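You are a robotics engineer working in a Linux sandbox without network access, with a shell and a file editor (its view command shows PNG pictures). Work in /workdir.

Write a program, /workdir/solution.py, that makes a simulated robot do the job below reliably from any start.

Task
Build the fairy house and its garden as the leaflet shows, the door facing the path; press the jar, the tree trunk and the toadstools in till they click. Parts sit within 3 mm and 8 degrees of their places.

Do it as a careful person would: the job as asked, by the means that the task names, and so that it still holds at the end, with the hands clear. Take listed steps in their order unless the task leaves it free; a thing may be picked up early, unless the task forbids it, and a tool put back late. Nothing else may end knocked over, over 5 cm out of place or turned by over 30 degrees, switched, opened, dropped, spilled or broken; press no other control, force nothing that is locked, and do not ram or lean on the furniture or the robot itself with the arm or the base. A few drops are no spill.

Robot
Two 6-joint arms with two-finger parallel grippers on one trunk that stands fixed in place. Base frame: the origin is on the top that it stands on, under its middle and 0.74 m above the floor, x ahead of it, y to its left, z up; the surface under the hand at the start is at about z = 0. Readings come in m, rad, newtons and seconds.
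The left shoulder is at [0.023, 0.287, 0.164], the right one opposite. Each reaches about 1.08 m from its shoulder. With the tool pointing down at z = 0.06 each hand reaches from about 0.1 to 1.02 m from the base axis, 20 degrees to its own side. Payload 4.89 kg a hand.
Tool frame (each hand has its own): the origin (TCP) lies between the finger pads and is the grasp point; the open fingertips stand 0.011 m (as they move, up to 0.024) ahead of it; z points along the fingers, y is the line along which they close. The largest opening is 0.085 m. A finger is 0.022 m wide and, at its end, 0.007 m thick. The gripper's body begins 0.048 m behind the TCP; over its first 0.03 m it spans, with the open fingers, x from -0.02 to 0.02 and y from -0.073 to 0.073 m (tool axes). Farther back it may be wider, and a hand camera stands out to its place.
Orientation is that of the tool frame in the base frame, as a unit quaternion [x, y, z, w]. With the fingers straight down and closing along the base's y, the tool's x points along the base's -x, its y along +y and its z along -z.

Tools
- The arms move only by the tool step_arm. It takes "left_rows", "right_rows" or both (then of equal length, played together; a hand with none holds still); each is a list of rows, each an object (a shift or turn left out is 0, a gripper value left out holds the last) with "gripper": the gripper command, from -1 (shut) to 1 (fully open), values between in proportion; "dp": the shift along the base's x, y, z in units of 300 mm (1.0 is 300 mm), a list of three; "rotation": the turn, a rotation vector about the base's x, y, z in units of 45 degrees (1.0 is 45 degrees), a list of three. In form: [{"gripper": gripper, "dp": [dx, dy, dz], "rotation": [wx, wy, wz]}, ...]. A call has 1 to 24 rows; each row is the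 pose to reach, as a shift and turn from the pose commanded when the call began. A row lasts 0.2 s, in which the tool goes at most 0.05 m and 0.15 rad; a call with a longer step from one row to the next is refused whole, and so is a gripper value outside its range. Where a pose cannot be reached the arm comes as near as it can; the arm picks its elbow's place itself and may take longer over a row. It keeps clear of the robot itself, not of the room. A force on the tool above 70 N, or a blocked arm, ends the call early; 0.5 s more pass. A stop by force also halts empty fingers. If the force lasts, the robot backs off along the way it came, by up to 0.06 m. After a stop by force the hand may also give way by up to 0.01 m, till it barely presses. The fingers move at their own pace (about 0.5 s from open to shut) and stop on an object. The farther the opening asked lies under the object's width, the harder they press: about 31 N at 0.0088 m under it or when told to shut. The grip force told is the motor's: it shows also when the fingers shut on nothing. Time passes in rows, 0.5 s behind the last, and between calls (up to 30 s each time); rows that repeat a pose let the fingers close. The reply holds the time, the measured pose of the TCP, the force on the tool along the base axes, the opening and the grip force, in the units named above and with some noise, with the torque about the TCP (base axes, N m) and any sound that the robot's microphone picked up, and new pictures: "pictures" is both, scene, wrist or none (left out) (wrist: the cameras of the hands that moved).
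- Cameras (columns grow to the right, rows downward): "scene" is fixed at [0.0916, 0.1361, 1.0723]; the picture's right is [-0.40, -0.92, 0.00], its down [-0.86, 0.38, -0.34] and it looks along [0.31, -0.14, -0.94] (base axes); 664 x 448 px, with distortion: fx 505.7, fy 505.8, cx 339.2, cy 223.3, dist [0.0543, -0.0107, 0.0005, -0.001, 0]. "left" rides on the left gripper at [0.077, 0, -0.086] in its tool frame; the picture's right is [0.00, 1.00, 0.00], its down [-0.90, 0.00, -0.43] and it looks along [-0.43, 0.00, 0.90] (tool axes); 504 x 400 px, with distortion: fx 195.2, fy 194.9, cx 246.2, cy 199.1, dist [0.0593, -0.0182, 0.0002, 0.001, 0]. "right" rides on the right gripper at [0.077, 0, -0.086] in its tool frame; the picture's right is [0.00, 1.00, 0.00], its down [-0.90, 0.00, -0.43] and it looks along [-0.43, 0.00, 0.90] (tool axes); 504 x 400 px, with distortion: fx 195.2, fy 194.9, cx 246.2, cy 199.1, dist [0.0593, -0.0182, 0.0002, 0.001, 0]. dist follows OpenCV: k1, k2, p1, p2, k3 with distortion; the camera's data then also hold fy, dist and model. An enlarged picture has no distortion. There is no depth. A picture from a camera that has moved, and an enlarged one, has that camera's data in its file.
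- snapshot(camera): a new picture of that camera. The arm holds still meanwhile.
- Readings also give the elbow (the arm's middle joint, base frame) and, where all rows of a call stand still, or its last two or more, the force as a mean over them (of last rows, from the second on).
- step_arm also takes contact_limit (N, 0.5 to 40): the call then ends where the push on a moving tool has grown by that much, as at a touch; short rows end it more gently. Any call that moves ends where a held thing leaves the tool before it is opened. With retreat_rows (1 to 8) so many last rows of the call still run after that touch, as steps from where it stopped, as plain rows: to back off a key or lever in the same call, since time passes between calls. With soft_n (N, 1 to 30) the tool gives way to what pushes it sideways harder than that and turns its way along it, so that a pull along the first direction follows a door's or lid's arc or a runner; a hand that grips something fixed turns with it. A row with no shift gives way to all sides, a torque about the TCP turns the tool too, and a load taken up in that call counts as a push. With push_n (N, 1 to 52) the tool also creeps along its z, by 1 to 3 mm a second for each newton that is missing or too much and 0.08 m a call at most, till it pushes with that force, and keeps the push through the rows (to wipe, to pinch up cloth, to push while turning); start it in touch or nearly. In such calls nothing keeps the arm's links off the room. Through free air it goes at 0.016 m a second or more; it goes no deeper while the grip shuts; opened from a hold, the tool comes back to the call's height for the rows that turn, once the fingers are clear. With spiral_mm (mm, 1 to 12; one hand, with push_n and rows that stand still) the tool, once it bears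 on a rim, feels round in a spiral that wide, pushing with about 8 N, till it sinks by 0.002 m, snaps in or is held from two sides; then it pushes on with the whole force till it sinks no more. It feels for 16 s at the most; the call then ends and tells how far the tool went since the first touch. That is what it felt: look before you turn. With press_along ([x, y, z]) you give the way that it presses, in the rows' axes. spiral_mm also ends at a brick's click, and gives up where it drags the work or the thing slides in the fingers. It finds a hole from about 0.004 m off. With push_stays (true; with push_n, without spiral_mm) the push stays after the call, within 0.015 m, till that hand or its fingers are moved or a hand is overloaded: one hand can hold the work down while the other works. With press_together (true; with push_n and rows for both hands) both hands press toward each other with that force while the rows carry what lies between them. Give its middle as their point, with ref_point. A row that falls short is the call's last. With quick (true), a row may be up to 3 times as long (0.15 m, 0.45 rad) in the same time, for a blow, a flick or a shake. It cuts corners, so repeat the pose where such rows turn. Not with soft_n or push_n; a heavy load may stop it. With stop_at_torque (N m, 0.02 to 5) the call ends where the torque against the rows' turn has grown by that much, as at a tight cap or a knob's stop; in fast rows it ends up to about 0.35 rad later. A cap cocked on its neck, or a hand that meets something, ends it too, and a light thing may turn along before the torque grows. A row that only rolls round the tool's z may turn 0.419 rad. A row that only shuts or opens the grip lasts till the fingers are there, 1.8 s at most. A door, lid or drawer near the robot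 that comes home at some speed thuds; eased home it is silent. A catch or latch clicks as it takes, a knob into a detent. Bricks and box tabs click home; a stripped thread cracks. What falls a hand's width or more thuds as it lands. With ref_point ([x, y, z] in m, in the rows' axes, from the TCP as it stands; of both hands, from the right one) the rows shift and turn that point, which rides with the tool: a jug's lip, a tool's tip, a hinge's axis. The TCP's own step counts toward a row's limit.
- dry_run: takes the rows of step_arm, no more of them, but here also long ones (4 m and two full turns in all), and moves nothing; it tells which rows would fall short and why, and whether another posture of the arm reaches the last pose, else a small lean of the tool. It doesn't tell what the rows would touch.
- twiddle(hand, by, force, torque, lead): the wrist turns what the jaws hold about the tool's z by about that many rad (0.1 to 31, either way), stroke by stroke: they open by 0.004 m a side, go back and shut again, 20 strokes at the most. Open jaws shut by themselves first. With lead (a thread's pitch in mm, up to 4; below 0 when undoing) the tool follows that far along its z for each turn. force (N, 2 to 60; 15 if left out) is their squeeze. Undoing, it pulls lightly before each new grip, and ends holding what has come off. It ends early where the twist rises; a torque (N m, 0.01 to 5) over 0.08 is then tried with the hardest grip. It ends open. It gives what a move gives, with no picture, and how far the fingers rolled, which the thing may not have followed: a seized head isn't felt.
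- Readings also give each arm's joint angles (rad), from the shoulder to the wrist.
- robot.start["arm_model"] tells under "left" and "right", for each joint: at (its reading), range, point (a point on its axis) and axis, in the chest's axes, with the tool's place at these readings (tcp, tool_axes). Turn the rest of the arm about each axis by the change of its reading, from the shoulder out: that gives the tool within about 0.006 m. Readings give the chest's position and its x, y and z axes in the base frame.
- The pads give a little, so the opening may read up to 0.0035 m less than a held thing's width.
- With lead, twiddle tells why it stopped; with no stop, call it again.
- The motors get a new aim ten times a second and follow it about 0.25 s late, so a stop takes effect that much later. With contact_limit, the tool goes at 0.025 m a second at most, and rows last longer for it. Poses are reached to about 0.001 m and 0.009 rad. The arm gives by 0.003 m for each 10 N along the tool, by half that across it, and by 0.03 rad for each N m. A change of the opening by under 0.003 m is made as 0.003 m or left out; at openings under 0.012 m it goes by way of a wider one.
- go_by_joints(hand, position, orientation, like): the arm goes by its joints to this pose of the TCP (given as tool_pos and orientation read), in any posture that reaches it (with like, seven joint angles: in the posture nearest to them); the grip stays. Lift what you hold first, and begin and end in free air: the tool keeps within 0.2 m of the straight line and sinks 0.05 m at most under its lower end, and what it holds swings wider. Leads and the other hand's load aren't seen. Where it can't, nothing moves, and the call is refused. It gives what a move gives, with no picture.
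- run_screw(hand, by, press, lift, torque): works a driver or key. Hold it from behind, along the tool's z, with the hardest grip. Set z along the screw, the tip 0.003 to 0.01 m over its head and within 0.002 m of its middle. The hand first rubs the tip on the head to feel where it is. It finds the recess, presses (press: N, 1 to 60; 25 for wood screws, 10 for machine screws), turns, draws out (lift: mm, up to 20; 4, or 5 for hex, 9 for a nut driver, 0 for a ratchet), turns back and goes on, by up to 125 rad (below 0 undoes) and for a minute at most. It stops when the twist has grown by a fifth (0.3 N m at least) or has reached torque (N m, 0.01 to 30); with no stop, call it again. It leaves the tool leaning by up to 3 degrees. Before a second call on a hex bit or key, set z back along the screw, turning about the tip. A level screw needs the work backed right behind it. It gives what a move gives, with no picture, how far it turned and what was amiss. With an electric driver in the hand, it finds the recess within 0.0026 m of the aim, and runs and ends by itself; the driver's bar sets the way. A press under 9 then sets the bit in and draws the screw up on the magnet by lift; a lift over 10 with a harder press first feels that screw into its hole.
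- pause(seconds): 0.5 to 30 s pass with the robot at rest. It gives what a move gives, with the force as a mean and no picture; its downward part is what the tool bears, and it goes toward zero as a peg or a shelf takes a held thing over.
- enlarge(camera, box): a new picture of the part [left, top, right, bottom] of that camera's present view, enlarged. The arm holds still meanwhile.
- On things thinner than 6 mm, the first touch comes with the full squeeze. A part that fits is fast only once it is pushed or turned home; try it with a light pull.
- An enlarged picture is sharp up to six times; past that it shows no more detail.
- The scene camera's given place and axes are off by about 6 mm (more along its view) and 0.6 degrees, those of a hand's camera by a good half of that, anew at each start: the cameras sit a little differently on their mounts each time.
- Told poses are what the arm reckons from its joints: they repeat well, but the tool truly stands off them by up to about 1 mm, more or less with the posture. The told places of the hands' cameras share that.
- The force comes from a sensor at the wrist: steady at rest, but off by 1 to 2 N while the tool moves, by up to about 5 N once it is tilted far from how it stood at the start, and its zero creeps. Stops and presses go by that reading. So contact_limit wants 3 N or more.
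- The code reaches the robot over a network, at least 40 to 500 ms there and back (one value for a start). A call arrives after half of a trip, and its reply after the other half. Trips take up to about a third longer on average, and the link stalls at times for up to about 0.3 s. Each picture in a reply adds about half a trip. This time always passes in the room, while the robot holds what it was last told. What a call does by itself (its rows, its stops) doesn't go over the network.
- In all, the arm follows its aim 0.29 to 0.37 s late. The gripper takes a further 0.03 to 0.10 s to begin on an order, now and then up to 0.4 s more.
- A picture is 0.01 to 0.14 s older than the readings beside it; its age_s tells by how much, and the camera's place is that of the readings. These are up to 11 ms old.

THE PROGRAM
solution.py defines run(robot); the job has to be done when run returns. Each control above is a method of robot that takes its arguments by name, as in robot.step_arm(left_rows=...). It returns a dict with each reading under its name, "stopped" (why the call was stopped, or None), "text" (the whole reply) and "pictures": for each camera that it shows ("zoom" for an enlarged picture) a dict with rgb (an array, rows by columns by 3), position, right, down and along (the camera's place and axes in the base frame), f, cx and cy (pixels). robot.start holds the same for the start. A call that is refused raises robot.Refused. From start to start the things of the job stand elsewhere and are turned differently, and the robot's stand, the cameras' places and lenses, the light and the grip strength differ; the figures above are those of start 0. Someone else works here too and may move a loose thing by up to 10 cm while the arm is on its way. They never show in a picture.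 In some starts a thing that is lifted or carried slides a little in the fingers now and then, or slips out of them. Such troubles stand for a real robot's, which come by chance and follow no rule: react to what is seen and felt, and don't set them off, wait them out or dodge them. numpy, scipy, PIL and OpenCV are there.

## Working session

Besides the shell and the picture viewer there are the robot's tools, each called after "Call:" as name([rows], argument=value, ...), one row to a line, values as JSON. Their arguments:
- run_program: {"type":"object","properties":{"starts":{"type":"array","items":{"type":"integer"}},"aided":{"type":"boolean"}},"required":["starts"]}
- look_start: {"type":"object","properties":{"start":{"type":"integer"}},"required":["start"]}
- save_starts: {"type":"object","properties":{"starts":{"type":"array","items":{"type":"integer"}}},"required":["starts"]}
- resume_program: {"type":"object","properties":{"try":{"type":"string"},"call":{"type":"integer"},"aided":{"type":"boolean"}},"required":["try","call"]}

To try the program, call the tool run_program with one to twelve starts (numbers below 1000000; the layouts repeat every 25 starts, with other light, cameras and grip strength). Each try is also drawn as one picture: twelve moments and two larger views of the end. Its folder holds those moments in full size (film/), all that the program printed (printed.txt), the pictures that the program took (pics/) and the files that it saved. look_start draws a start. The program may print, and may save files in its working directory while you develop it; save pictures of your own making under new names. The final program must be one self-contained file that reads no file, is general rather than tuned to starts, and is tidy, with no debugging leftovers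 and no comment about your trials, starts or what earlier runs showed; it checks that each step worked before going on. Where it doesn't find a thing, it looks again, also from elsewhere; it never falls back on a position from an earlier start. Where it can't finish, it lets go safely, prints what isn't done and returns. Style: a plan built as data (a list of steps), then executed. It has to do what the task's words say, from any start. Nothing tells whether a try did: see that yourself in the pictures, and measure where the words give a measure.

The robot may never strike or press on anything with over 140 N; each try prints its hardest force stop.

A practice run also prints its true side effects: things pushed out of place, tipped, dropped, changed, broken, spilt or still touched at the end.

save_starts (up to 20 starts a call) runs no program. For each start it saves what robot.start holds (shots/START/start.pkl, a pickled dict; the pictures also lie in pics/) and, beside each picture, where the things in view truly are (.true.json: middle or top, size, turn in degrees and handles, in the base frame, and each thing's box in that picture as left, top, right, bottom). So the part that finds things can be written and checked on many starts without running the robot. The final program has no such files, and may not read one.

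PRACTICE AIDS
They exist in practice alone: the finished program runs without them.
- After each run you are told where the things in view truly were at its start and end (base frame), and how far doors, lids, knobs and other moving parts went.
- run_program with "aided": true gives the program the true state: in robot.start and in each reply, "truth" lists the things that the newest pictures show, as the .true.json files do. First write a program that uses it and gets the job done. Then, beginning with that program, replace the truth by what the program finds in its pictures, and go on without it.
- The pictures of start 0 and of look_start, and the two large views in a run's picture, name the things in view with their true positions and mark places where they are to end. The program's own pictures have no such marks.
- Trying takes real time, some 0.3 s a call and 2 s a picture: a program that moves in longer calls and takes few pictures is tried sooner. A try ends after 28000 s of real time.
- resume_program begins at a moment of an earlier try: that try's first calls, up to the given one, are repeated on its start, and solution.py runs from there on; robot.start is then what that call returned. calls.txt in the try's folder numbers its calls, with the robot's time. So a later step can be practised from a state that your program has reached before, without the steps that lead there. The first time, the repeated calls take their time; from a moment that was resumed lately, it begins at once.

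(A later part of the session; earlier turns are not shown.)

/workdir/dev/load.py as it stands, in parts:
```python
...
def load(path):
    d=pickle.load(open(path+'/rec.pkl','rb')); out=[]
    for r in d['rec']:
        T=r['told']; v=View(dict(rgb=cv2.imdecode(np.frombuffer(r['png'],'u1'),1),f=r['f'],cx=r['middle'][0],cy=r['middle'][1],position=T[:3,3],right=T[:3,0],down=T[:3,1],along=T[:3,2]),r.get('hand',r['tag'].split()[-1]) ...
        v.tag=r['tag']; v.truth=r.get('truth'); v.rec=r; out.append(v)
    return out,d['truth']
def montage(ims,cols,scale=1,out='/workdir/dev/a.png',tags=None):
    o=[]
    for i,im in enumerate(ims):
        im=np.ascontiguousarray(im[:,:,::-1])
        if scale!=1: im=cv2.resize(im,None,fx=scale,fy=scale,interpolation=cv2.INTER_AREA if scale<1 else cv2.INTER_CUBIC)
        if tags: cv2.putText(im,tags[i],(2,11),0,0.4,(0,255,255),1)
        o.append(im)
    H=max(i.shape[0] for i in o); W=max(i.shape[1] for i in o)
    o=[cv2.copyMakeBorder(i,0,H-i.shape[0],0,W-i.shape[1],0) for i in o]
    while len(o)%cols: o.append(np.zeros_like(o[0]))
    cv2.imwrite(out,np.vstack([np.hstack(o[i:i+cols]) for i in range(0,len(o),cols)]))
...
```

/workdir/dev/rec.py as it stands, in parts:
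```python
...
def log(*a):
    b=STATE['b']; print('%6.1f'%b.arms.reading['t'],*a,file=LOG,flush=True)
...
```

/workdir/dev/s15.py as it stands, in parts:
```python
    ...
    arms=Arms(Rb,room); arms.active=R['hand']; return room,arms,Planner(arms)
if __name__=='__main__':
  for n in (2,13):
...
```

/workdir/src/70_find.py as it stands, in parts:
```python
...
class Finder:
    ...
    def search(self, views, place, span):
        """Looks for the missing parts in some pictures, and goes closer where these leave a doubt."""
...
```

```bash
cd /workdir; grep -v hunch runs/015_start13/log.txt | grep -v mapped | awk '/BUILT tree crown/{f=1} f' | cut -c1-190 | grep -v "lower short -\?0\.\|check_slab" | head -70; grep -B3 -A3 "70\|above" runs/015_start13/log.txt | grep -i "force" | cut -c1-250
```

```text
 742.5 BUILT tree crown [-0.3, -1.1, 0.6] 0.0 cpu 128
 749.2 examine bird pic 120 0.84 [286.2, 485.2, 8.5] tilt 88 dir 134 yaw -144 True | err [0.2, 0.2, 0.5] true tilt 88 yaw -146.0
 749.2 PLAN bird #469 left cost 16.1 w 25 exact open 31/39 lean 12/90 to [391.4, 13.8, 105.9] tilt 0 dir 146 yaw 89
 755.4 track bird pic 121 sup 1.00 moved [0.2, 0.2, -0.0] | err [0.4, 0.4, 0.5] true tilt 88 yaw -146.0
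 761.2 in_hand bird pic 122 sup 0.70 foot moved [-1.3, 1.1, 0.7] rot [-0.6, 1.7, -0.2] belief | err [-0.6, 0.4, 0.5] true tilt 88 yaw -157.0
 761.2   holding 24.3
 769.7 in_hand bird pic 123 sup 0.80 foot moved [-2.0, 0.5, 0.4] rot [-0.6, 1.4, 0.4] belief | err [-0.5, -0.6, 1.5] true tilt 1 yaw 83.0
 769.7   brought: slid 0.9 | err [-0.5, -0.6, 1.5] true tilt 1 yaw 83.0
 769.7 track tree crown pic 124 sup 0.69 moved [-0.1, -1.7, -0.0] | err [-1.4, -1.1, 0.5] true tilt 1 yaw 32.0
 773.8    #483 {'contact_limit': 4.5} [390.0, -9.8, 122.2] [0.6, -4.7, 3.7] 0.0224  in row 10 (left hand): touch; the commanded pose now lies on the row's line, as far along as []
 773.8   lower short 9.5
 778.6   press 9 8.5: 122.2 121.9/0,-0,7 120.3/-0,-0,8 118.6/-1,-0,7 117.7/-1,-0,10 118.0/-1,-0,2 drift [0.1, -0.8]
 782.5   press 17 4.3: 118.0 117.5/-0,-0,9 114.0/-2,-1,3 112.2/-1,-1,7 112.3/-1,-1,2 drift [-1.2, -0.3]
 783.6    #493 {} [389.1, -10.8, 112.1] [0.6, -5.2, 3.0] 0.0384  ['heard: thud']
 791.9 examine bird pic 126 0.04 None True 
 823.4 examine bird pic 131 0.80 [228.1, -38.0, 8.6] tilt 110 dir 8 yaw -37 True | err [0.1, 1.0, 0.6] true tilt 110 yaw -37.0
 823.4 PLAN bird #512 right cost 7.1 w 25 exact open 33/39 lean 4/4 to [240.0, 53.6, 8.6] tilt 110 dir 68 yaw 23
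 842.9 track bird pic 132 sup 0.96 moved [0.1, -0.2, 0.0] | err [0.2, 0.8, 0.6] true tilt 110 yaw -37.0
 850.1   ! pick_up the fingers closed to 16 mm on the bird, which is not as planned
 891.4 examine bird pic 140 0.88 [225.5, -30.8, 7.5] tilt 88 dir 8 yaw 101 True | err [0.5, 1.2, -0.5] true tilt 88 yaw 100.0
 891.4 PLAN bird #543 right cost 11.4 w 23 exact open 33/37 lean 4/90 to [391.7, 15.2, 105.9] tilt 0 dir 152 yaw -76
 901.5 track bird pic 141 sup 0.99 moved [-1.1, -0.6, 0.0] | err [-0.7, 0.6, -0.5] true tilt 88 yaw 100.0
 908.5   ! pick_up the fingers closed to 16 mm on the bird, which is not as planned
 949.7 examine bird pic 149 0.85 [217.8, -28.3, 9.0] tilt 90 dir 15 yaw 104 True | err [0.8, -0.3, 1.0] true tilt 88 yaw 101.0
 949.7 PLAN bird #572 left cost 8.6 w 23 exact open 37/37 lean 22/68 to [390.7, 14.9, 111.9] tilt 0 dir 154 yaw 89
 966.2 track bird pic 150 sup 0.89 moved [-0.1, 0.1, -0.0] | err [0.7, -0.1, 0.9] true tilt 88 yaw 101.0
 973.2   ! pick_up the fingers closed to 16 mm on the bird, which is not as planned
1008.9 examine bird pic 158 0.87 [211.6, -21.7, 8.1] tilt 88 dir 18 yaw 105 True | err [-0.4, 0.3, 0.1] true tilt 88 yaw 105.0
1008.9 PLAN bird #601 left cost 11.4 w 23 exact open 37/37 lean 5/90 to [390.7, 14.5, 105.9] tilt 0 dir 160 yaw 119
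1018.2 track bird pic 159 sup 0.99 moved [-0.3, -0.4, 0.0] | err [-0.7, -0.1, 0.1] true tilt 88 yaw 105.0
1025.0   ! pick_up the fingers closed to 16 mm on the bird, which is not as planned
1059.5 examine bird pic 167 0.88 [205.5, -16.6, 8.2] tilt 88 dir 14 yaw 102 True | err [-0.5, -0.6, -0.8] true tilt 88 yaw 102.0
1059.5 PLAN bird #628 left cost 10.1 w 19 exact open 33/33 lean 6/83 to [390.7, 14.5, 105.9] tilt 0 dir 165 yaw 119
1068.8 track bird pic 168 sup 0.98 moved [-0.1, -0.1, 0.0] | err [-0.5, -0.7, -0.8] true tilt 88 yaw 102.0
1074.9 in_hand bird pic 169 sup 0.40 foot moved [0.2, -0.1, 0.8] rot [0.1, 5.9, -0.0] belief | err [0.5, -0.7, -5.8] true tilt 88 yaw 107.0
1074.9   holding 15.6
1083.9   ! in_hand the bird has slid in the fingers
1083.9   ! bring the bird has slid in the fingers
1091.4   brought: slid 0.3 
1132.8 examine bird pic 178 0.89 [201.5, -11.6, 9.1] tilt 88 dir 21 yaw 110 True | err [-0.5, 0.4, 0.1] true tilt 88 yaw 110.0
1132.8 PLAN bird #667 left cost 7.3 w 19 exact open 33/33 lean 21/68 to [390.7, 14.6, 111.9] tilt 0 dir 169 yaw 89
1139.7 track bird pic 179 sup 0.99 moved [0.6, -0.0, -0.0] | err [0.2, 0.4, 0.1] true tilt 88 yaw 110.0
1145.6   ! in_hand the bird has slid in the fingers
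1145.6   holding 15.6
1152.3 in_hand bird pic 181 sup 0.39 foot moved [-3.4, 0.3, -0.5] rot [-0.2, -2.5, -1.4] belief | err [4.4, 3.1, -2.1] true tilt 4 yaw 142.0
1153.7 in_hand bird pic 182 sup 0.38 foot moved [-0.9, 0.3, 1.0] rot [-0.2, -1.0, -1.1] belief | err [3.9, 3.9, 1.8] true tilt 5 yaw 141.0
1153.7   brought: slid 4.9 | err [4.3, 5.0, 2.2] true tilt 5 yaw 141.0
1153.7   ! track the tree crown is not where it was
1161.3   brought: slid 4.9 
1202.7 examine bird pic 191 0.89 [197.3, -16.3, 8.9] tilt 88 dir 8 yaw 99 True | err [-0.7, 0.7, -0.1] true tilt 88 yaw 100.0
1202.7 PLAN bird #708 left cost 10.6 w 19 exact open 33/33 lean 4/90 to [391.7, 14.3, 105.9] tilt 0 dir 174 yaw -136
1215.2 track bird pic 192 sup 0.99 moved [0.3, -0.1, -0.0] | err [-0.4, 0.6, -0.1] true tilt 88 yaw 100.0
1221.0 in_hand bird pic 193 sup 0.53 foot moved [0.3, 1.3, -5.2] rot [0.1, -6.3, -2.3] belief | err [-2.4, 0.6, -6.1] true tilt 93 yaw 109.0
1221.0   holding 16.0
1231.7 in_hand bird pic 194 sup 0.49 foot moved [0.2, 1.1, -0.6] rot [0.1, -0.3, -1.2] belief | err [-1.2, 2.6, -1.5] true tilt 10 yaw -171.0
1231.7   brought: slid 7.1 | err [-0.5, 2.0, -1.4] true tilt 10 yaw -171.0
1231.7 track tree crown pic 195 sup 0.63 moved [3.0, 1.5, 0.0] | err [-1.1, -1.6, 0.5] true tilt 3 yaw 31.0
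1236.1    #725 {'contact_limit': 4.5} [393.8, -2.6, 116.1] [0.8, -5.2, 3.6] 0.0156  in row 12 (left hand): touch; the commanded pose now lies on the row's line, as far along as []
1236.1   lower short 4.8
1239.0   press 9 3.8: 116.1 113.9/0,-0,1 111.9/0,-0,4 111.9/-0,-1,1 drift [-0.2, -0.1]
1248.6 examine bird pic 197 0.82 [395.4, 13.3, 106.5] tilt 0 dir -24 yaw -171 True | err [-0.6, 0.3, 0.5] true tilt 2 yaw -171.0
1248.6 PLAN bird #735 left cost 1.4 w 16 exact open 30/30 lean 0/0 to [390.7, 14.8, 105.9] tilt 0 dir 174 yaw 89
1256.9 track bird pic 198 sup 0.88 moved [0.4, -0.1, 0.0] | err [-0.1, 0.2, 0.5] true tilt 2 yaw -171.0
1263.0 in_hand bird pic 199 sup 0.82 foot moved [-0.1, -0.2, 0.7] rot [0.1, 1.9, -0.1] belief | err [-0.1, 0.2, 0.5] true tilt 2 yaw -170.0
1263.0   holding 15.6
1268.4 in_hand bird pic 200 sup 0.87 foot moved [-0.8, -0.7, 0.5] rot [0.9, 1.1, -0.4] belief | err [0.6, -0.6, 0.0] true tilt 2 yaw 90.0
1268.4   brought: slid 0.9 | err [0.6, -0.6, 0.0] true tilt 2 yaw 90.0
1268.4 track tree crown pic 201 sup 0.74 moved [0.7, 0.6, 0.0] | err [-0.4, -0.0, 0.5] true tilt 2 yaw 32.0
1273.2    #748 {'contact_limit': 4.5} [397.7, 14.5, 128.5] [0.1, -0.8, 2.4] 0.0156  in row 13 (left hand): touch; the commanded pose now lies on the row's line, as far along as []
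1273.2   lower short 1.9
 430.8    #240 {} [456.4, -50.1, 33.0] [-0.9, -0.1, 3.1] 0.0327  in row 1 (right hand): the force on the tool passed its limit at 70 N (the readings are from []
```

```bash
cd /workdir/dev; cat load.py | head -50; cat > s17.py <<'EOF'
import sys,pickle,cv2,numpy as np
def pics(spec,out='a.png',cols=4,scale=.7):
    ims=[]
    for run,idx in spec:
        R=pickle.load(open(f'/workdir/runs/{run}/rec.pkl','rb'))['rec']
        for i in idx:
            im=cv2.imdecode(np.frombuffer(R[i-1]['png'],np.uint8),1)[...,::-1].copy(); im=cv2.resize(im,None,fx=scale,fy=scale,interpolation=cv2.INTER_AREA)
            cv2.putText(im,f"{run[4:]} {i} {R[i-1]['tag'][:18]}",(3,12),0,.42,(0,0,255),1); ims.append(im)
    H=max(i.shape[0] for i in ims);W=max(i.shape[1] for i in ims)
    ims=[np.pad(i,((0,H-i.shape[0]),(0,W-i.shape[1]),(0,0))) for i in ims]
    while len(ims)%cols: ims.append(ims[0]*0)
    cv2.imwrite('/workdir/dev/'+out,np.vstack([np.hstack(ims[i:i+cols]) for i in range(0,len(ims),cols)]))
if __name__=='__main__':
    a=sys.argv[1:]; pics([(a[i],list(map(int,a[i+1].split(',')))) for i in range(0,len(a),2)])
EOF
python3 s17.py 015_start2 96,97,111,112 015_start13 122,123,169,170,180,181,193,194
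```

```text
import pickle,glob,sys,cv2,numpy as np
sys.path.insert(0,'/workdir'); sys.path.insert(0,'/workdir/dev')
from solution import *
def load(path):
    d=pickle.load(open(path+'/rec.pkl','rb')); out=[]
    for r in d['rec']:
        T=r['told']; v=View(dict(rgb=cv2.imdecode(np.frombuffer(r['png'],'u1'),1),f=r['f'],cx=r['middle'][0],cy=r['middle'][1],position=T[:3,3],right=T[:3,0],down=T[:3,1],along=T[:3,2]),r.get('hand',r['tag'].split()[-1]),inv(T)@r['camera'],r['tool'],r['opening'])
        v.tag=r['tag']; v.truth=r.get('truth'); v.rec=r; out.append(v)
    return out,d['truth']
def montage(ims,cols,scale=1,out='/workdir/dev/a.png',tags=None):
    o=[]
    for i,im in enumerate(ims):
        im=np.ascontiguousarray(im[:,:,::-1])
        if scale!=1: im=cv2.resize(im,None,fx=scale,fy=scale,interpolation=cv2.INTER_AREA if scale<1 else cv2.INTER_CUBIC)
        if tags: cv2.putText(im,tags[i],(2,11),0,0.4,(0,255,255),1)
        o.append(im)
    H=max(i.shape[0] for i in o); W=max(i.shape[1] for i in o)
    o=[cv2.copyMakeBorder(i,0,H-i.shape[0],0,W-i.shape[1],0) for i in o]
    while len(o)%cols: o.append(np.zeros_like(o[0]))
    cv2.imwrite(out,np.vstack([np.hstack(o[i:i+cols]) for i in range(0,len(o),cols)]))
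STARTS=[0,1,2,3,6,7,8,9,10,13,16,21]
def draw(v,thing,pose,others=(),col=(0,255,255),im=None,k=1):
    im=(v.rgb.copy() if k==1 else cv2.resize(v.rgb,None,fx=k,fy=k,interpolation=cv2.INTER_CUBIC)) if im is None else im
    pts,n,inks=outline(surroundings(v,others)+strokes(v,thing.pieces,pose,True,others),v)
    for p in (v.project(pts)+0.5)*k-0.5: cv2.circle(im,tuple(np.rint(p*16).astype(int)),10,col,-1,cv2.LINE_AA,4)
    return im
CAL=np.array([0.003]*3+[0.006]*3)
def calibrate(V,truth):
    things=truth_things(truth); slab=[t for t in things if t.kind=='slab'][0]; out={}
    for h in('left','right'):
        vs=[v for v in V if v.hand==h and v.tag.startswith('cal')]
        p,m,_=refine(slab,slab.pose,vs,[],FLATLY,reaches=(7,6,4,3,2,1.2,0.8,0.8),mount_leeway=CAL)
        for v in V:
            if v.hand==h: v.camera=v.told@m
        out[h]=p,m
    return things,slab,out
def vec(T): return np.r_[T[:3,3]*1000,np.degrees(cv2.Rodrigues(T[:3,:3])[0][:,0])]
def fitted(starts=None):
    for s,sup,out,m in pickle.load(open('/workdir/dev/fits.pkl','rb')):
        if starts is not None and s not in starts: continue
        V,truth=load(f'/workdir/runs/011_start{s}')
        for v in V: v.camera=v.told@m[v.hand]
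        parts=[]
        for i,sc,k,p,tp,dt in out:
            if p is None: continue
            th=Thing(k,k,p); th.views=[v for v in V if v.tag.startswith('close') and v.tag.split()[-2]==str(i)]; th.true=tp; parts.append(th)
        yield s,V,[Thing(k,k,p) for k,p in sup],parts
```

View /workdir/dev/a.png

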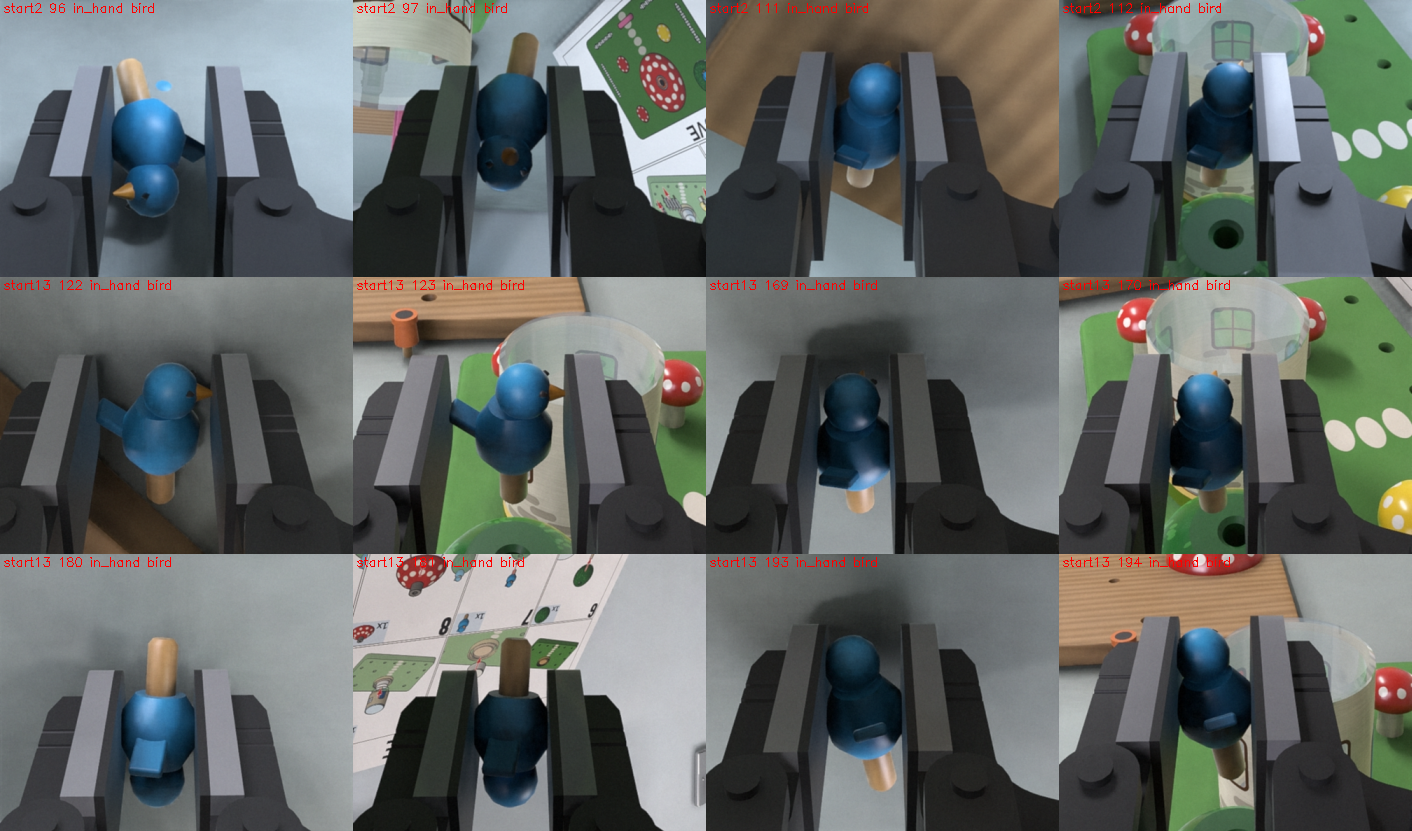

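```bash
cd /workdir; for n in 2 9 13; do echo == $n; awk '/BUILT back red/{f=1} /BUILT tree crown/{print; f=0} f' runs/015_start$n/log.txt | grep -v "hunch\|holding\|lower short -\?0\." | cut -c1-215 | sed 's/the commanded pose.*//' ; done
```

```text
== 2
 496.0 BUILT back red toadstool [1.1, -0.1, 0.6] 0.0 cpu 122
 506.8 examine tree trunk pic 78 0.67 [330.8, 195.2, 42.4] tilt 0 dir -101 yaw -4 True | err [0.8, 0.2, -0.6] true tilt 0 yaw 90.0
 506.8 PLAN tree trunk #286 left cost 0.1 w 14 exact open 28/28 lean 0/0 to [398.8, 86.1, 46.4] tilt 0 dir -40 yaw -15
 514.7 track tree trunk pic 79 sup 0.93 moved [0.3, 0.2, 0.0] | err [1.0, 0.4, -0.6] true tilt 0 yaw 90.0
 521.4 in_hand tree trunk pic 80 sup 0.80 foot moved [-0.1, 0.4, 0.1] rot [0.1, 0.1, 0.0] belief | err [1.0, -0.6, -0.6] true tilt 0 yaw 90.0
 525.1 in_hand tree trunk pic 81 sup 0.94 foot moved [-0.6, 0.3, 0.2] rot [0.1, 0.1, -0.1] belief | err [1.0, -0.0, -0.2] true tilt 0 yaw 78.0
 525.1   brought: slid 0.9 | err [1.0, -0.0, -0.2] true tilt 0 yaw 78.0
 525.1 track slab pic 82 sup 0.72 moved [1.6, -0.8, -0.0] | err [1.0, -0.4, -0.1] true tilt 0 yaw -90.0
 529.3    #299 {'contact_limit': 4.5} [400.2, 85.4, 77.8] [-0.2, 0.0, -2.0] 0.0145  in row 9 (left hand): touch; 
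 529.3   lower short 7.8
 534.4   press 9 6.8: 77.8 78.9/-1,0,4 76.4/-1,0,6 75.8/-1,-2,9 75.6/-2,-0,10 76.2/0,-1,-1 drift [-0.5, -0.2]
 539.4   press 40 8.2: 76.2 76.3/-1,0,5 75.7/-2,0,9 75.0/-2,-0,13 70.9/0,-0,10 SNAP 70.9/1,-0,-2 drift [0.0, 0.1]
 549.4 examine tree trunk pic 84 0.76 [399.5, 86.1, 46.8] tilt 0 dir -100 yaw -17 True | err [0.5, 0.1, -0.2] true tilt 0 yaw 78.0
 549.4 BUILT tree trunk [-0.2, 0.4, 0.4] 0.0 cpu 126
 556.3 examine tree crown pic 86 0.74 [265.5, 323.2, 37.8] tilt 0 dir 49 yaw -8 True | err [0.5, 0.2, 0.8] true tilt 0 yaw 90.0
 556.3 PLAN tree crown #320 left cost 0.2 w 43 exact open 57/57 lean 8/8 to [399.7, 85.7, 80.9] tilt 0 dir -38 yaw -45
 563.5 track tree crown pic 87 sup 0.65 moved [0.2, 0.6, 0.0] | err [0.7, 0.7, 0.8] true tilt 0 yaw 90.0
 570.4 in_hand tree crown pic 88 sup 0.65 foot moved [-0.0, 0.2, 3.9] rot [0.1, 3.2, 0.0] belief | err [0.7, -0.3, 0.8] true tilt 0 yaw 90.0
 574.9 in_hand tree crown pic 89 sup 0.62 foot moved [0.7, 0.2, 0.0] rot [0.0, -0.2, 0.1] belief | err [1.9, -2.0, -3.4] true tilt 3 yaw 53.0
 574.9   brought: slid 4.9 | err [1.9, -2.0, -3.4] true tilt 3 yaw 53.0
 574.9 track tree trunk pic 90 sup 0.95 moved [0.3, -0.2, 0.0] | err [0.8, -0.0, -0.2] true tilt 0 yaw 78.0
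 588.9 examine tree crown pic 92 0.59 [399.2, 87.8, 81.1] tilt 0 dir -69 yaw -46 True | err [0.2, 0.8, 0.1] true tilt 1 yaw 54.0
 588.9 BUILT tree crown [-0.5, 2.1, 0.2] 0.0 cpu 129
== 9
 653.6 BUILT back red toadstool [-0.2, -0.2, 0.7] 0.0 cpu 152
 666.5 examine tree trunk pic 92 0.67 [329.7, 144.2, 42.7] tilt 0 dir 60 yaw -4 True | err [-0.3, -0.8, -0.3] true tilt 0 yaw 90.0
 666.5 PLAN tree trunk #328 left cost 0.1 w 14 exact open 28/28 lean 0/0 to [411.8, 31.1, 46.4] tilt 0 dir 23 yaw -11
 675.4 track tree trunk pic 93 sup 0.96 moved [0.1, 0.0, 0.0] | err [-0.1, -0.8, -0.3] true tilt 0 yaw 90.0
 683.1 in_hand tree trunk pic 94 sup 0.54 foot moved [0.7, -0.1, -0.7] rot [0.2, 1.4, -0.0] belief | err [-0.1, 0.2, -0.3] true tilt 1 yaw 90.0
 687.6 in_hand tree trunk pic 95 sup 0.97 foot moved [0.4, 0.1, -0.9] rot [-1.1, 0.2, -0.2] belief | err [-0.0, -0.2, 0.3] true tilt 1 yaw 83.0
 687.6   brought: slid 2.1 | err [-0.7, -0.6, 0.4] true tilt 1 yaw 83.0
 687.6 track slab pic 96 sup 0.86 moved [0.4, -0.7, 0.0] | err [-0.0, -1.5, -0.1] true tilt 0 yaw -85.0
 692.7    #341 {'contact_limit': 4.5} [413.6, 30.8, 80.0] [0.4, -0.8, 0.0] 0.0144  in row 9 (left hand): touch; 
 692.7   lower short 10.1
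 698.7   press 9 9.1: 80.0 79.0/0,1,4 77.0/2,-0,4 75.9/1,2,9 75.4/-0,0,11 75.4/0,0,2 drift [0.7, 0.0]
 704.7   press 40 7.5: 75.4 75.5/-1,2,8 75.4/0,2,12 74.3/0,1,17 70.7/-1,2,16 SNAP 70.7/0,1,3 drift [0.3, 0.3]
 715.8 examine tree trunk pic 98 0.77 [412.2, 30.7, 46.9] tilt 0 dir -5 yaw -10 True | err [-0.8, -0.3, -0.1] true tilt 1 yaw 82.0
 715.8 BUILT tree trunk [0.3, 0.2, 0.5] 0.0 cpu 157
 723.7 examine tree crown pic 100 0.73 [264.8, 271.9, 37.9] tilt 0 dir 60 yaw -1 True | err [-0.2, -1.1, 0.9] true tilt 0 yaw 90.0
 723.7 PLAN tree crown #362 left cost 0.2 w 43 exact open 57/57 lean 0/0 to [411.9, 30.5, 80.9] tilt 0 dir 23 yaw -25
 732.4 track tree crown pic 101 sup 0.74 moved [-0.4, 0.2, 0.0] | err [-0.5, -0.9, 0.9] true tilt 0 yaw 90.0
 740.5 in_hand tree crown pic 102 sup 0.70 foot moved [-0.1, -0.1, 0.8] rot [0.0, -0.5, -0.1] belief | err [-0.5, 0.1, 0.9] true tilt 0 yaw 90.0
 745.8 in_hand tree crown pic 103 sup 0.79 foot moved [-0.5, -0.3, 0.4] rot [0.4, -0.8, 0.1] belief | err [-0.5, -0.9, 0.3] true tilt 1 yaw 65.0
 745.8   brought: slid 0.9 | err [-0.5, -0.9, 0.3] true tilt 1 yaw 65.0
 745.8 track tree trunk pic 104 sup 0.86 moved [0.1, -0.1, 0.0] | err [-0.6, -0.3, -0.1] true tilt 1 yaw 82.0
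 751.9   lower short 2.0
 761.8 examine tree crown pic 106 0.62 [412.9, 29.8, 82.1] tilt 0 dir 75 yaw -31 True | err [-1.1, -1.2, 1.1] true tilt 1 yaw 65.0
 761.8 BUILT tree crown [1.0, -0.7, 1.2] 0.0 cpu 160
== 13
 639.4 BUILT back red toadstool [-0.9, 2.7, 0.7] 0.0 cpu 121
 644.8 examine tree trunk pic 103 0.64 [338.0, 296.2, 43.0] tilt 0 dir 49 yaw 2 True | err [0.0, 0.2, -0.0] true tilt 0 yaw 91.0
 644.8 PLAN tree trunk #389 left cost 0.2 w 14 exact open 28/28 lean 0/0 to [390.8, 11.4, 46.4] tilt 0 dir 144 yaw -32
 650.9 track tree trunk pic 104 sup 0.89 moved [-0.3, 0.3, 0.0] | err [-0.3, 0.5, -0.0] true tilt 0 yaw 91.0
 657.4 in_hand tree trunk pic 105 sup 0.47 foot moved [0.4, 0.3, -1.1] rot [-0.5, -0.1, -0.0] belief | err [-0.3, -0.5, -0.0] true tilt 0 yaw 90.0
 665.0 in_hand tree trunk pic 106 sup 0.98 foot moved [-0.3, -0.0, 0.5] rot [0.4, 0.1, -0.0] belief | err [-0.8, 0.0, 1.1] true tilt 1 yaw 57.0
 665.0   brought: slid 2.0 | err [0.1, -0.2, -0.5] true tilt 1 yaw 57.0
 665.0 track slab pic 107 sup 0.87 moved [0.7, 2.8, -0.0] | err [-0.0, -0.4, -0.1] true tilt 0 yaw 89.0
 669.1    #404 {'contact_limit': 4.5} [391.2, 13.8, 78.6] [0.4, -0.9, -1.2] 0.0141  in row 10 (left hand): touch; 
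 669.1   lower short 7.0
 673.0   press 9 6.0: 78.6 79.2/-1,1,5 77.5/-1,-0,5 76.4/-2,0,9 76.9/-0,0,-1 drift [0.2, -0.1]
 677.8   press 40 7.3: 76.9 77.0/-1,1,5 76.5/-1,-0,9 75.5/-0,0,13 71.6/1,-0,9 SNAP 71.6/1,-1,-2 drift [0.1, -0.2]
 687.4 examine tree trunk pic 109 0.74 [391.4, 14.5, 46.9] tilt 0 dir 149 yaw -29 True | err [-0.6, 0.5, -0.1] true tilt 0 yaw 57.0
 687.4 BUILT tree trunk [-0.6, 0.7, 0.5] 0.0 cpu 125
 694.0 examine tree crown pic 111 0.78 [271.9, 423.5, 37.7] tilt 0 dir 77 yaw 1 True | err [-0.1, -0.5, 0.7] true tilt 0 yaw 91.0
 694.0 PLAN tree crown #424 left cost 0.4 w 43 exact open 57/57 lean 7/7 to [392.0, 13.8, 80.9] tilt 0 dir 146 yaw -46
 698.0 track tree crown pic 112 sup 0.76 moved [-0.3, 0.4, 0.0] | err [-0.4, -0.0, 0.7] true tilt 0 yaw 91.0
 705.0 in_hand tree crown pic 113 sup 0.69 foot moved [-1.8, -0.1, 3.1] rot [0.4, 0.9, 0.1] belief | err [-0.4, -0.0, 0.7] true tilt 1 yaw 90.0
 713.6 in_hand tree crown pic 114 sup 0.92 foot moved [0.4, 0.3, -1.6] rot [0.2, -1.5, 0.3] belief | err [-1.2, -0.3, 0.1] true tilt 1 yaw 43.0
 715.0 in_hand tree crown pic 115 sup 0.92 foot moved [-2.0, 0.2, 3.4] rot [0.1, 1.3, 0.1] belief | err [-0.8, 2.5, 5.9] true tilt 2 yaw 43.0
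 715.0   brought: slid 6.0 | err [-0.8, 2.5, 5.9] true tilt 2 yaw 43.0
 715.0 track tree trunk pic 116 sup 1.00 moved [0.4, -0.6, 0.0] | err [-0.2, -0.1, -0.1] true tilt 0 yaw 57.0
 718.2    #441 {'contact_limit': 4.5} [392.8, 9.3, 115.7] [0.2, -1.0, 0.3] 0.0429  in row 5 (left hand): touch; 
 718.2   lower short 25.1
 727.8   press 9 24.1: 115.7 113.5/-0,0,0 110.8/-0,0,0 108.6/-0,1,1 105.9/0,-0,0 104.0/-0,-0,0 100.8/-0,1,1 98.9/-0,0,0 97.5/-0,-1,4 97.0/-1,1,10 97.1/-0,0,1 drift [0.1, -0.7]
 734.5   press 17 5.5: 97.1 97.0/-1,0,6 96.8/-1,0,12 94.9/0,0,12 92.8/0,0,12 91.9/-0,1,16 91.6/0,1,20 91.7/0,0,2 drift [0.0, -0.1]
 742.5 examine tree crown pic 118 0.63 [391.7, 12.7, 81.5] tilt 0 dir -44 yaw -47 True | err [-1.3, 0.7, 0.5] true tilt 1 yaw 32.0
 742.5 BUILT tree crown [-0.3, -1.1, 0.6] 0.0 cpu 128
```

```bash
cd /workdir; awk '/BUILT yellow/{f=1} /BUILT back red/{print; f=0} f' runs/015_start13/log.txt | grep -v "hunch\|lower short -\?0\.\|check_slab" | cut -c1-215 | sed 's/the commanded pose.*//' 
```

```text
 301.7 BUILT yellow toadstool [0.1, -0.3, 0.3] 0.0 cpu 85
 307.0 examine front red toadstool pic 54 0.72 [436.5, -51.5, 10.2] tilt 70 dir 149 yaw -118 True | err [-0.5, 0.5, 0.2] true tilt 73 yaw 12.0
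 307.0 PLAN front red toadstool #178 right cost 1.4 w 46 PINCH open 56/60 lean 0/0 to [240.0, 54.2, 10.6] tilt 70 dir 149 yaw -118
 322.8 track front red toadstool pic 55 sup 0.85 moved [0.6, 0.1, 0.0] | err [0.2, 0.6, 0.2] true tilt 73 yaw 12.0
 329.2   holding 31.9
 330.5    #187 {} [431.6, -46.5, 57.4] [-0.5, 0.2, -0.6] 0.0  in row 3 (right hand): the held thing left the tool; 
 366.5 examine front red toadstool pic 63 0.73 [444.8, -49.8, 11.5] tilt 72 dir 165 yaw -104 True | err [-0.2, 0.2, 1.5] true tilt 72 yaw 26.0
 366.5 PLAN front red toadstool #207 right cost 2.4 w 46 PINCH open 56/60 lean 20/20 to [240.0, 54.6, 10.1] tilt 72 dir 165 yaw -104
 373.1 track front red toadstool pic 64 sup 0.95 moved [0.2, 0.3, -0.0] | err [0.1, 0.5, 1.5] true tilt 72 yaw 26.0
 379.9   holding 15.6
 381.1    #214 {} [442.4, -40.4, 65.5] [-1.0, 0.5, -1.0] 0.0  in row 4 (right hand): the held thing left the tool; 
 418.8 examine front red toadstool pic 72 0.81 [460.2, -49.8, 10.4] tilt 71 dir 179 yaw -89 True | err [0.2, 0.2, 0.4] true tilt 72 yaw 40.0
 418.8 PLAN front red toadstool #234 right cost 2.5 w 46 PINCH open 54/60 lean 0/0 to [240.0, 54.6, 10.2] tilt 71 dir -121 yaw -29
 425.2 track front red toadstool pic 73 sup 0.87 moved [0.1, -0.1, 0.0] | err [0.3, 0.0, 0.4] true tilt 72 yaw 40.0
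 430.8    #240 {} [456.4, -50.1, 33.0] [-0.9, -0.1, 3.1] 0.0327  in row 1 (right hand): the force on the tool passed its limit at 70 N (the readings are from []
 430.8   holding 32.7
 436.2    #243 {} [237.8, 51.9, 75.6] [-0.2, 0.4, -0.4] 0.0  in row 9 (right hand): the held thing left the tool; 
 436.2   ! bring stopped in row 9 (right hand): the held thing left the tool; 
 466.3 examine front red toadstool pic 81 0.82 [250.8, 63.7, 10.2] tilt 71 dir -122 yaw -29 True | err [-1.2, -0.3, 0.2] true tilt 72 yaw 103.0
 466.3 PLAN front red toadstool #261 left cost 2.5 w 26 exact open 40/40 lean 19/53 to [470.2, 157.1, 32.2] tilt 0 dir 143 yaw -1
 471.0 track front red toadstool pic 82 sup 0.89 moved [0.5, -0.1, 0.0] | err [-0.7, -0.4, 0.2] true tilt 72 yaw 103.0
 477.0 in_hand front red toadstool pic 83 sup 0.85 foot moved [0.5, -0.1, 1.0] rot [-0.0, 1.0, -0.5] belief | err [-0.7, 0.6, 0.2] true tilt 73 yaw 103.0
 477.0   holding 25.1
 485.2 in_hand front red toadstool pic 84 sup 0.95 foot moved [1.5, 0.0, 0.4] rot [-0.0, 2.0, -0.3] belief | err [-0.6, -0.2, 0.2] true tilt 2 yaw 97.0
 485.2   brought: slid 1.9 | err [-0.7, 0.1, 1.4] true tilt 2 yaw 97.0
 485.2 track slab pic 85 sup 0.85 moved [0.3, -0.3, -0.1] | err [-0.8, 0.3, -0.0] true tilt 0 yaw 89.0
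 488.8    #276 {'contact_limit': 4.5} [473.3, 171.1, 59.5] [1.5, -1.5, 4.2] 0.0251  in row 7 (left hand): touch; 
 488.8   lower short 12.1
 493.6   press 9 11.1: 59.5 57.9/-0,-1,3 55.9/-1,-1,4 54.3/-2,-1,8 53.8/-2,-1,10 53.9/-0,-1,1 drift [0.0, 0.0]
 498.4   press 40 8.5: 53.9 53.8/-2,-0,7 50.8/-2,-0,6 SNAP 49.6/-2,-1,7 49.4/-1,0,12 49.5/-3,-2,1 drift [0.3, 0.2]
 507.0 examine front red toadstool pic 87 0.76 [470.8, 156.2, 32.6] tilt 0 dir -66 yaw -2 True | err [-0.2, 0.2, 0.6] true tilt 1 yaw 98.0
 507.0 BUILT front red toadstool [0.3, -0.7, 0.5] 0.0 cpu 112
 518.3 examine back red toadstool pic 89 0.78 [363.6, -325.8, 10.7] tilt 72 dir -176 yaw -89 True | err [-0.4, 0.2, 0.7] true tilt 73 yaw -38.0
 518.3 PLAN back red toadstool #299 left cost 2.8 w 26 exact open 40/40 lean 12/60 to [395.9, 178.5, 32.1] tilt 0 dir 143 yaw -46
 532.4 track back red toadstool pic 90 sup 0.95 moved [-0.8, 0.1, 0.0] | err [-1.2, 0.3, 0.7] true tilt 73 yaw -38.0
 538.2 in_hand back red toadstool pic 91 sup 0.85 foot moved [0.3, -0.6, -0.7] rot [-0.2, -1.5, -0.3] belief | err [-1.2, -0.7, 0.7] true tilt 73 yaw -39.0
 538.2   holding 25.1
 547.0 in_hand back red toadstool pic 92 sup 0.76 foot moved [0.2, -0.5, 0.3] rot [-0.0, -1.0, -0.5] belief | err [0.2, -0.2, 0.7] true tilt 0 yaw 38.0
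 547.0   brought: slid 1.2 | err [-0.3, -1.1, 0.2] true tilt 0 yaw 38.0
 547.0 track slab pic 93 sup 0.83 moved [0.1, -3.5, -0.0] | err [-0.7, -3.2, -0.1] true tilt 0 yaw 89.0
 550.8    #317 {'contact_limit': 4.5} [405.4, 188.8, 61.2] [1.9, -1.2, 3.3] 0.0251  in row 8 (left hand): touch; 
 550.8   lower short 11.3
 555.6   press 9 10.3: 61.2 60.0/-2,1,3 58.2/-2,2,6 56.3/-1,0,7 55.1/-2,-0,10 55.2/-2,2,2 drift [0.0, -0.2]
 560.4   press 40 7.3: 55.2 55.1/-2,0,10 51.4/-2,3,6 SNAP 51.1/-1,0,9 51.0/-2,-0,14 51.1/-0,-0,2 drift [-0.3, 0.5]
 569.9 examine back red toadstool pic 95 0.77 [396.1, 177.7, 32.3] tilt 0 dir -118 yaw -46 True | err [0.1, -0.3, 0.3] true tilt 1 yaw 38.0
 569.9 PRESS back red toadstool
 588.1   press 40 12.0: 77.1 77.0/-1,0,9 76.8/-2,1,14 76.6/-2,0,21 76.5/-2,2,27 76.4/-2,2,32 76.3/-3,0,39 76.3/-1,0,42 76.8/0,-0,4 drift [0.1, 0.1]
 594.9 examine back red toadstool pic 97 0.79 [395.9, 178.0, 32.7] tilt 0 dir -133 yaw -47 True | err [-1.1, -0.0, 0.7] true tilt 0 yaw 38.0
 594.9 PRESS back red toadstool
 610.4   press 40 12.0: 77.1 77.0/-2,-0,8 76.9/-1,2,14 76.8/-2,1,21 76.7/-3,1,26 76.5/-3,0,34 76.5/-3,1,39 76.4/-2,1,42 77.0/-0,1,3 drift [-0.4, 0.2]
 617.2 examine back red toadstool pic 99 0.79 [395.8, 177.9, 33.1] tilt 0 dir 146 yaw -46 True | err [-0.2, -0.1, 1.1] true tilt 0 yaw 38.0
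 617.2 PRESS back red toadstool
 632.6   press 40 12.0: 77.1 76.9/-1,0,5 76.8/-1,0,13 76.7/-1,-0,18 76.7/-2,0,24 76.6/-3,1,31 76.5/-3,0,36 76.5/-2,1,41 77.0/-0,0,2 drift [0.4, -0.3]
 639.4 examine back red toadstool pic 101 0.79 [395.7, 178.0, 32.8] tilt 0 dir 26 yaw -47 True | err [-1.3, 0.0, 0.8] true tilt 0 yaw 38.0
 639.4 BUILT back red toadstool [-0.9, 2.7, 0.7] 0.0 cpu 121
```

```bash
cd /workdir; python3 - <<'EOF'
import re,numpy as np,glob,collections
D=collections.defaultdict(list)
for f in sorted(glob.glob('runs/015_start*/log.txt')):
    L=open(f).read().split('\n')
    for i,l in enumerate(L):
        if 'holding' in l:
            for m in L[i+1:i+3]:
                g=re.search(r'in_hand (.*) pic (\d+) sup (\S+) foot moved (\[.*?\]) rot (\[.*?\]) belief \| err (\[.*?\]) true tilt (\d+)',m)
                if g: D[g[1].split()[-1]].append((f[14:-8],int(g[2]),float(g[3]),np.array(eval(g[4])),np.array(eval(g[5])),np.array(eval(g[6])),g[7])); break
for k,v in D.items():
    print(k,' '.join('%s:%d s%.1f f%.1f e%.1f/%.1f t%s|'%(a,b,c,np.linalg.norm(d),np.linalg.norm(f[:2]),f[2],t) for a,b,c,d,e,f,t in v if k!='fence' or np.linalg.norm(d)>1.5 or c<.6), len(v))
EOF
grep -h "PINCH" -A4 runs/015_start{0,5,8,9}/log.txt | grep "PINCH\|holding" | cut -c1-110; grep -h "track slab" runs/015_start*/log.txt | sed 's/.*err \[\(.*\)\] true.*/\1/' | awk -F, '{printf "%.1f ",sqrt($1*$1+$2*$2)}'
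```

```text
candle 0:25 s0.8 f1.4 e1.1/0.1 t0| 13:23 s0.9 f2.2 e1.6/0.7 t1| 2:25 s0.8 f1.2 e1.1/0.5 t0| 5:23 s0.8 f1.0 e0.5/-0.3 t0| 8:28 s0.8 f2.7 e1.5/1.6 t0| 9:36 s0.8 f1.8 e0.9/0.8 t0| 6
jar 0:34 s1.0 f1.6 e0.8/-0.5 t1| 0:39 s0.8 f2.5 e1.1/-0.7 t0| 13:32 s0.5 f2.3 e0.8/0.4 t1| 13:40 s0.6 f2.8 e1.0/-0.3 t0| 2:34 s0.5 f7.4 e0.7/2.5 t90| 2:40 s0.8 f1.7 e1.4/-1.1 t2| 2:46 s0.6 f3.8 e1.1/-0.6 t0| 5:32 s0.6 f2.5 e0.4/0.3 t0| 8:37 s0.7 f3.3 e0.7/-1.4 t1| 8:44 s0.7 f2.3 e1.1/0.8 t1| 9:49 s0.9 f3.0 e0.8/1.5 t1| 9:55 s0.6 f2.2 e0.8/-0.0 t0| 12
toadstool 0:47 s0.9 f2.7 e1.2/-0.2 t0| 0:55 s1.0 f2.0 e0.2/-0.3 t73| 0:60 s0.9 f1.8 e1.6/1.8 t0| 0:72 s1.0 f1.6 e1.3/0.8 t1| 13:49 s0.9 f3.8 e0.5/0.2 t0| 13:84 s0.9 f1.6 e0.6/0.2 t2| 13:92 s0.8 f0.6 e0.3/0.7 t0| 2:54 s0.9 f1.2 e0.4/1.3 t0| 2:62 s1.0 f4.4 e0.7/-0.3 t0| 2:73 s0.9 f1.1 e1.5/1.3 t0| 5:40 s0.9 f2.7 e1.0/0.3 t0| 5:48 s1.0 f3.0 e0.6/1.3 t0| 5:56 s0.9 f0.5 e0.4/1.5 t0| 8:55 s1.0 f2.2 e1.8/3.1 t2| 8:66 s0.9 f1.2 e0.4/0.8 t1| 8:83 s0.8 f5.2 e1.0/0.6 t73| 8:89 s1.0 f2.6 e1.1/-1.0 t2| 9:71 s1.0 f1.1 e0.4/0.5 t1| 9:79 s0.9 f3.6 e0.1/0.7 t1| 9:87 s1.0 f2.4 e0.3/2.0 t2| 20
trunk 0:80 s1.0 f0.5 e0.7/0.2 t1| 13:106 s1.0 f0.6 e0.8/1.1 t1| 2:81 s0.9 f0.7 e1.0/-0.2 t0| 5:64 s0.9 f2.0 e0.7/1.0 t0| 8:97 s0.9 f0.6 e1.3/1.0 t1| 9:95 s1.0 f1.0 e0.2/0.3 t1| 6
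crown 0:88 s0.7 f0.6 e0.4/0.6 t0| 0:95 s0.7 f0.9 e0.4/-0.1 t1| 0:101 s0.6 f0.7 e0.4/-0.4 t0| 13:114 s0.9 f1.7 e1.2/0.1 t1| 2:89 s0.6 f0.7 e2.8/-3.4 t3| 5:72 s0.7 f1.8 e0.7/1.2 t1| 8:105 s0.7 f1.1 e0.6/1.1 t0| 9:103 s0.8 f0.7 e1.0/0.3 t1| 8
bird 0:109 s0.9 f1.7 e0.9/0.2 t0| 0:115 s0.9 f1.0 e1.0/0.2 t0| 0:121 s0.9 f1.0 e0.1/0.1 t1| 0:127 s0.9 f0.6 e0.2/0.2 t0| 13:123 s0.8 f2.1 e0.8/1.5 t1| 13:181 s0.4 f3.4 e5.4/-2.1 t4| 13:194 s0.5 f1.3 e2.9/-1.5 t10| 13:200 s0.9 f1.2 e0.8/0.0 t2| 13:206 s0.9 f0.4 e0.1/0.1 t3| 13:212 s0.4 f2.7 e1.6/0.4 t5| 13:224 s0.8 f2.8 e0.3/-0.3 t101| 2:97 s0.5 f6.5 e8.9/1.5 t10| 2:112 s0.5 f2.9 e4.1/-1.4 t9| 2:118 s0.8 f1.2 e0.2/0.2 t3| 2:124 s0.6 f1.9 e0.9/0.4 t3| 2:130 s0.5 f3.4 e0.9/0.1 t4| 2:136 s0.6 f3.1 e0.6/0.5 t4| 2:142 s0.7 f3.0 e0.4/-0.1 t3| 2:148 s0.5 f3.6 e0.6/-0.0 t5| 2:154 s0.7 f3.7 e1.1/0.2 t5| 2:160 s0.8 f2.0 e0.1/0.1 t3| 2:166 s0.6 f3.6 e0.8/0.0 t5| 5:80 s0.8 f2.1 e1.2/1.0 t0| 8:113 s0.8 f0.9 e1.1/0.9 t0| 9:111 s0.8 f1.8 e1.0/0.6 t0| 25
roof 0:144 s0.7 f1.9 e0.9/-0.7 t0| 5:88 s0.7 f0.5 e0.6/0.2 t0| 8:121 s0.8 f0.6 e1.2/-0.4 t0| 9:119 s0.8 f0.9 e0.1/0.2 t0| 4
pot 0:153 s0.8 f1.1 e0.6/-0.3 t86| 0:158 s0.9 f1.7 e0.2/-0.2 t1| 5:97 s0.9 f1.1 e1.0/-0.0 t2| 8:130 s0.9 f1.5 e0.9/-1.3 t1| 9:128 s0.9 f2.0 e0.8/2.0 t0| 5
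fence 0:172 s0.9 f1.6 e0.4/2.7 t0| 9:136 s1.0 f3.7 e0.6/4.9 t0| 17
arch 0:204 s0.9 f0.8 e1.0/-1.6 t1| 5:137 s0.9 f0.9 e0.4/-0.8 t1| 8:170 s0.9 f1.1 e0.8/-0.7 t1| 9:169 s0.9 f2.0 e0.8/-0.7 t1| 4
 416.7 PLAN back red toadstool #230 right cost 2.1 w 46 PINCH open 54/60 lean 0/0 to [270.0, -75.0, 10.0] tilt
 432.0   holding 33.2
 290.6 PLAN yellow toadstool #157 right cost 1.7 w 46 PINCH open 56/60 lean 0/0 to [345.0, 60.7, 32.1] tilt 71
 308.0   holding 33.1
 381.4 PLAN front red toadstool #214 right cost 2.5 w 46 PINCH open 56/60 lean 0/0 to [405.0, -45.6, 28.2] til
 400.2   holding 33.1
 475.5 PLAN back red toadstool #271 right cost 1.8 w 30 PINCH open 40/44 lean 0/0 to [240.0, 119.7, 21.2] tilt
 501.2   holding 12.5
 524.3 PLAN back red toadstool #292 left cost 0.7 w 30 PINCH open 44/44 lean 0/0 to [240.0, 149.7, 21.2] tilt 
 564.5   holding 12.5
 259.7 PLAN jar #104 left cost 1.6 w 80 PINCH open 85/85 lean 0/0 to [510.0, 255.9, 29.1] tilt 90 dir -91 yaw 
 281.3   holding 57.2
 453.9 PLAN yellow toadstool #205 right cost 1.5 w 46 PINCH open 56/60 lean 0/0 to [510.0, -419.2, 10.1] tilt 
 470.9   holding 32.0
0.6 0.9 1.9 2.1 1.8 1.2 1.3 0.2 2.0 1.8 1.2 1.8 0.5 0.7 0.2 0.9 3.3 0.4 0.5 1.0 0.6 0.9 0.7 1.1 0.6 0.9 0.6 0.7 0.5 0.7 0.5 0.5 1.1 0.6 0.3 1.1 0.8 0.7 0.7 0.4 0.9 1.1 1.0 1.0 1.2 1.0 1.1 1.2 1.3 1.3 0.9 1.5 1.3 0.6 0.7 1.3 0.8 
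```

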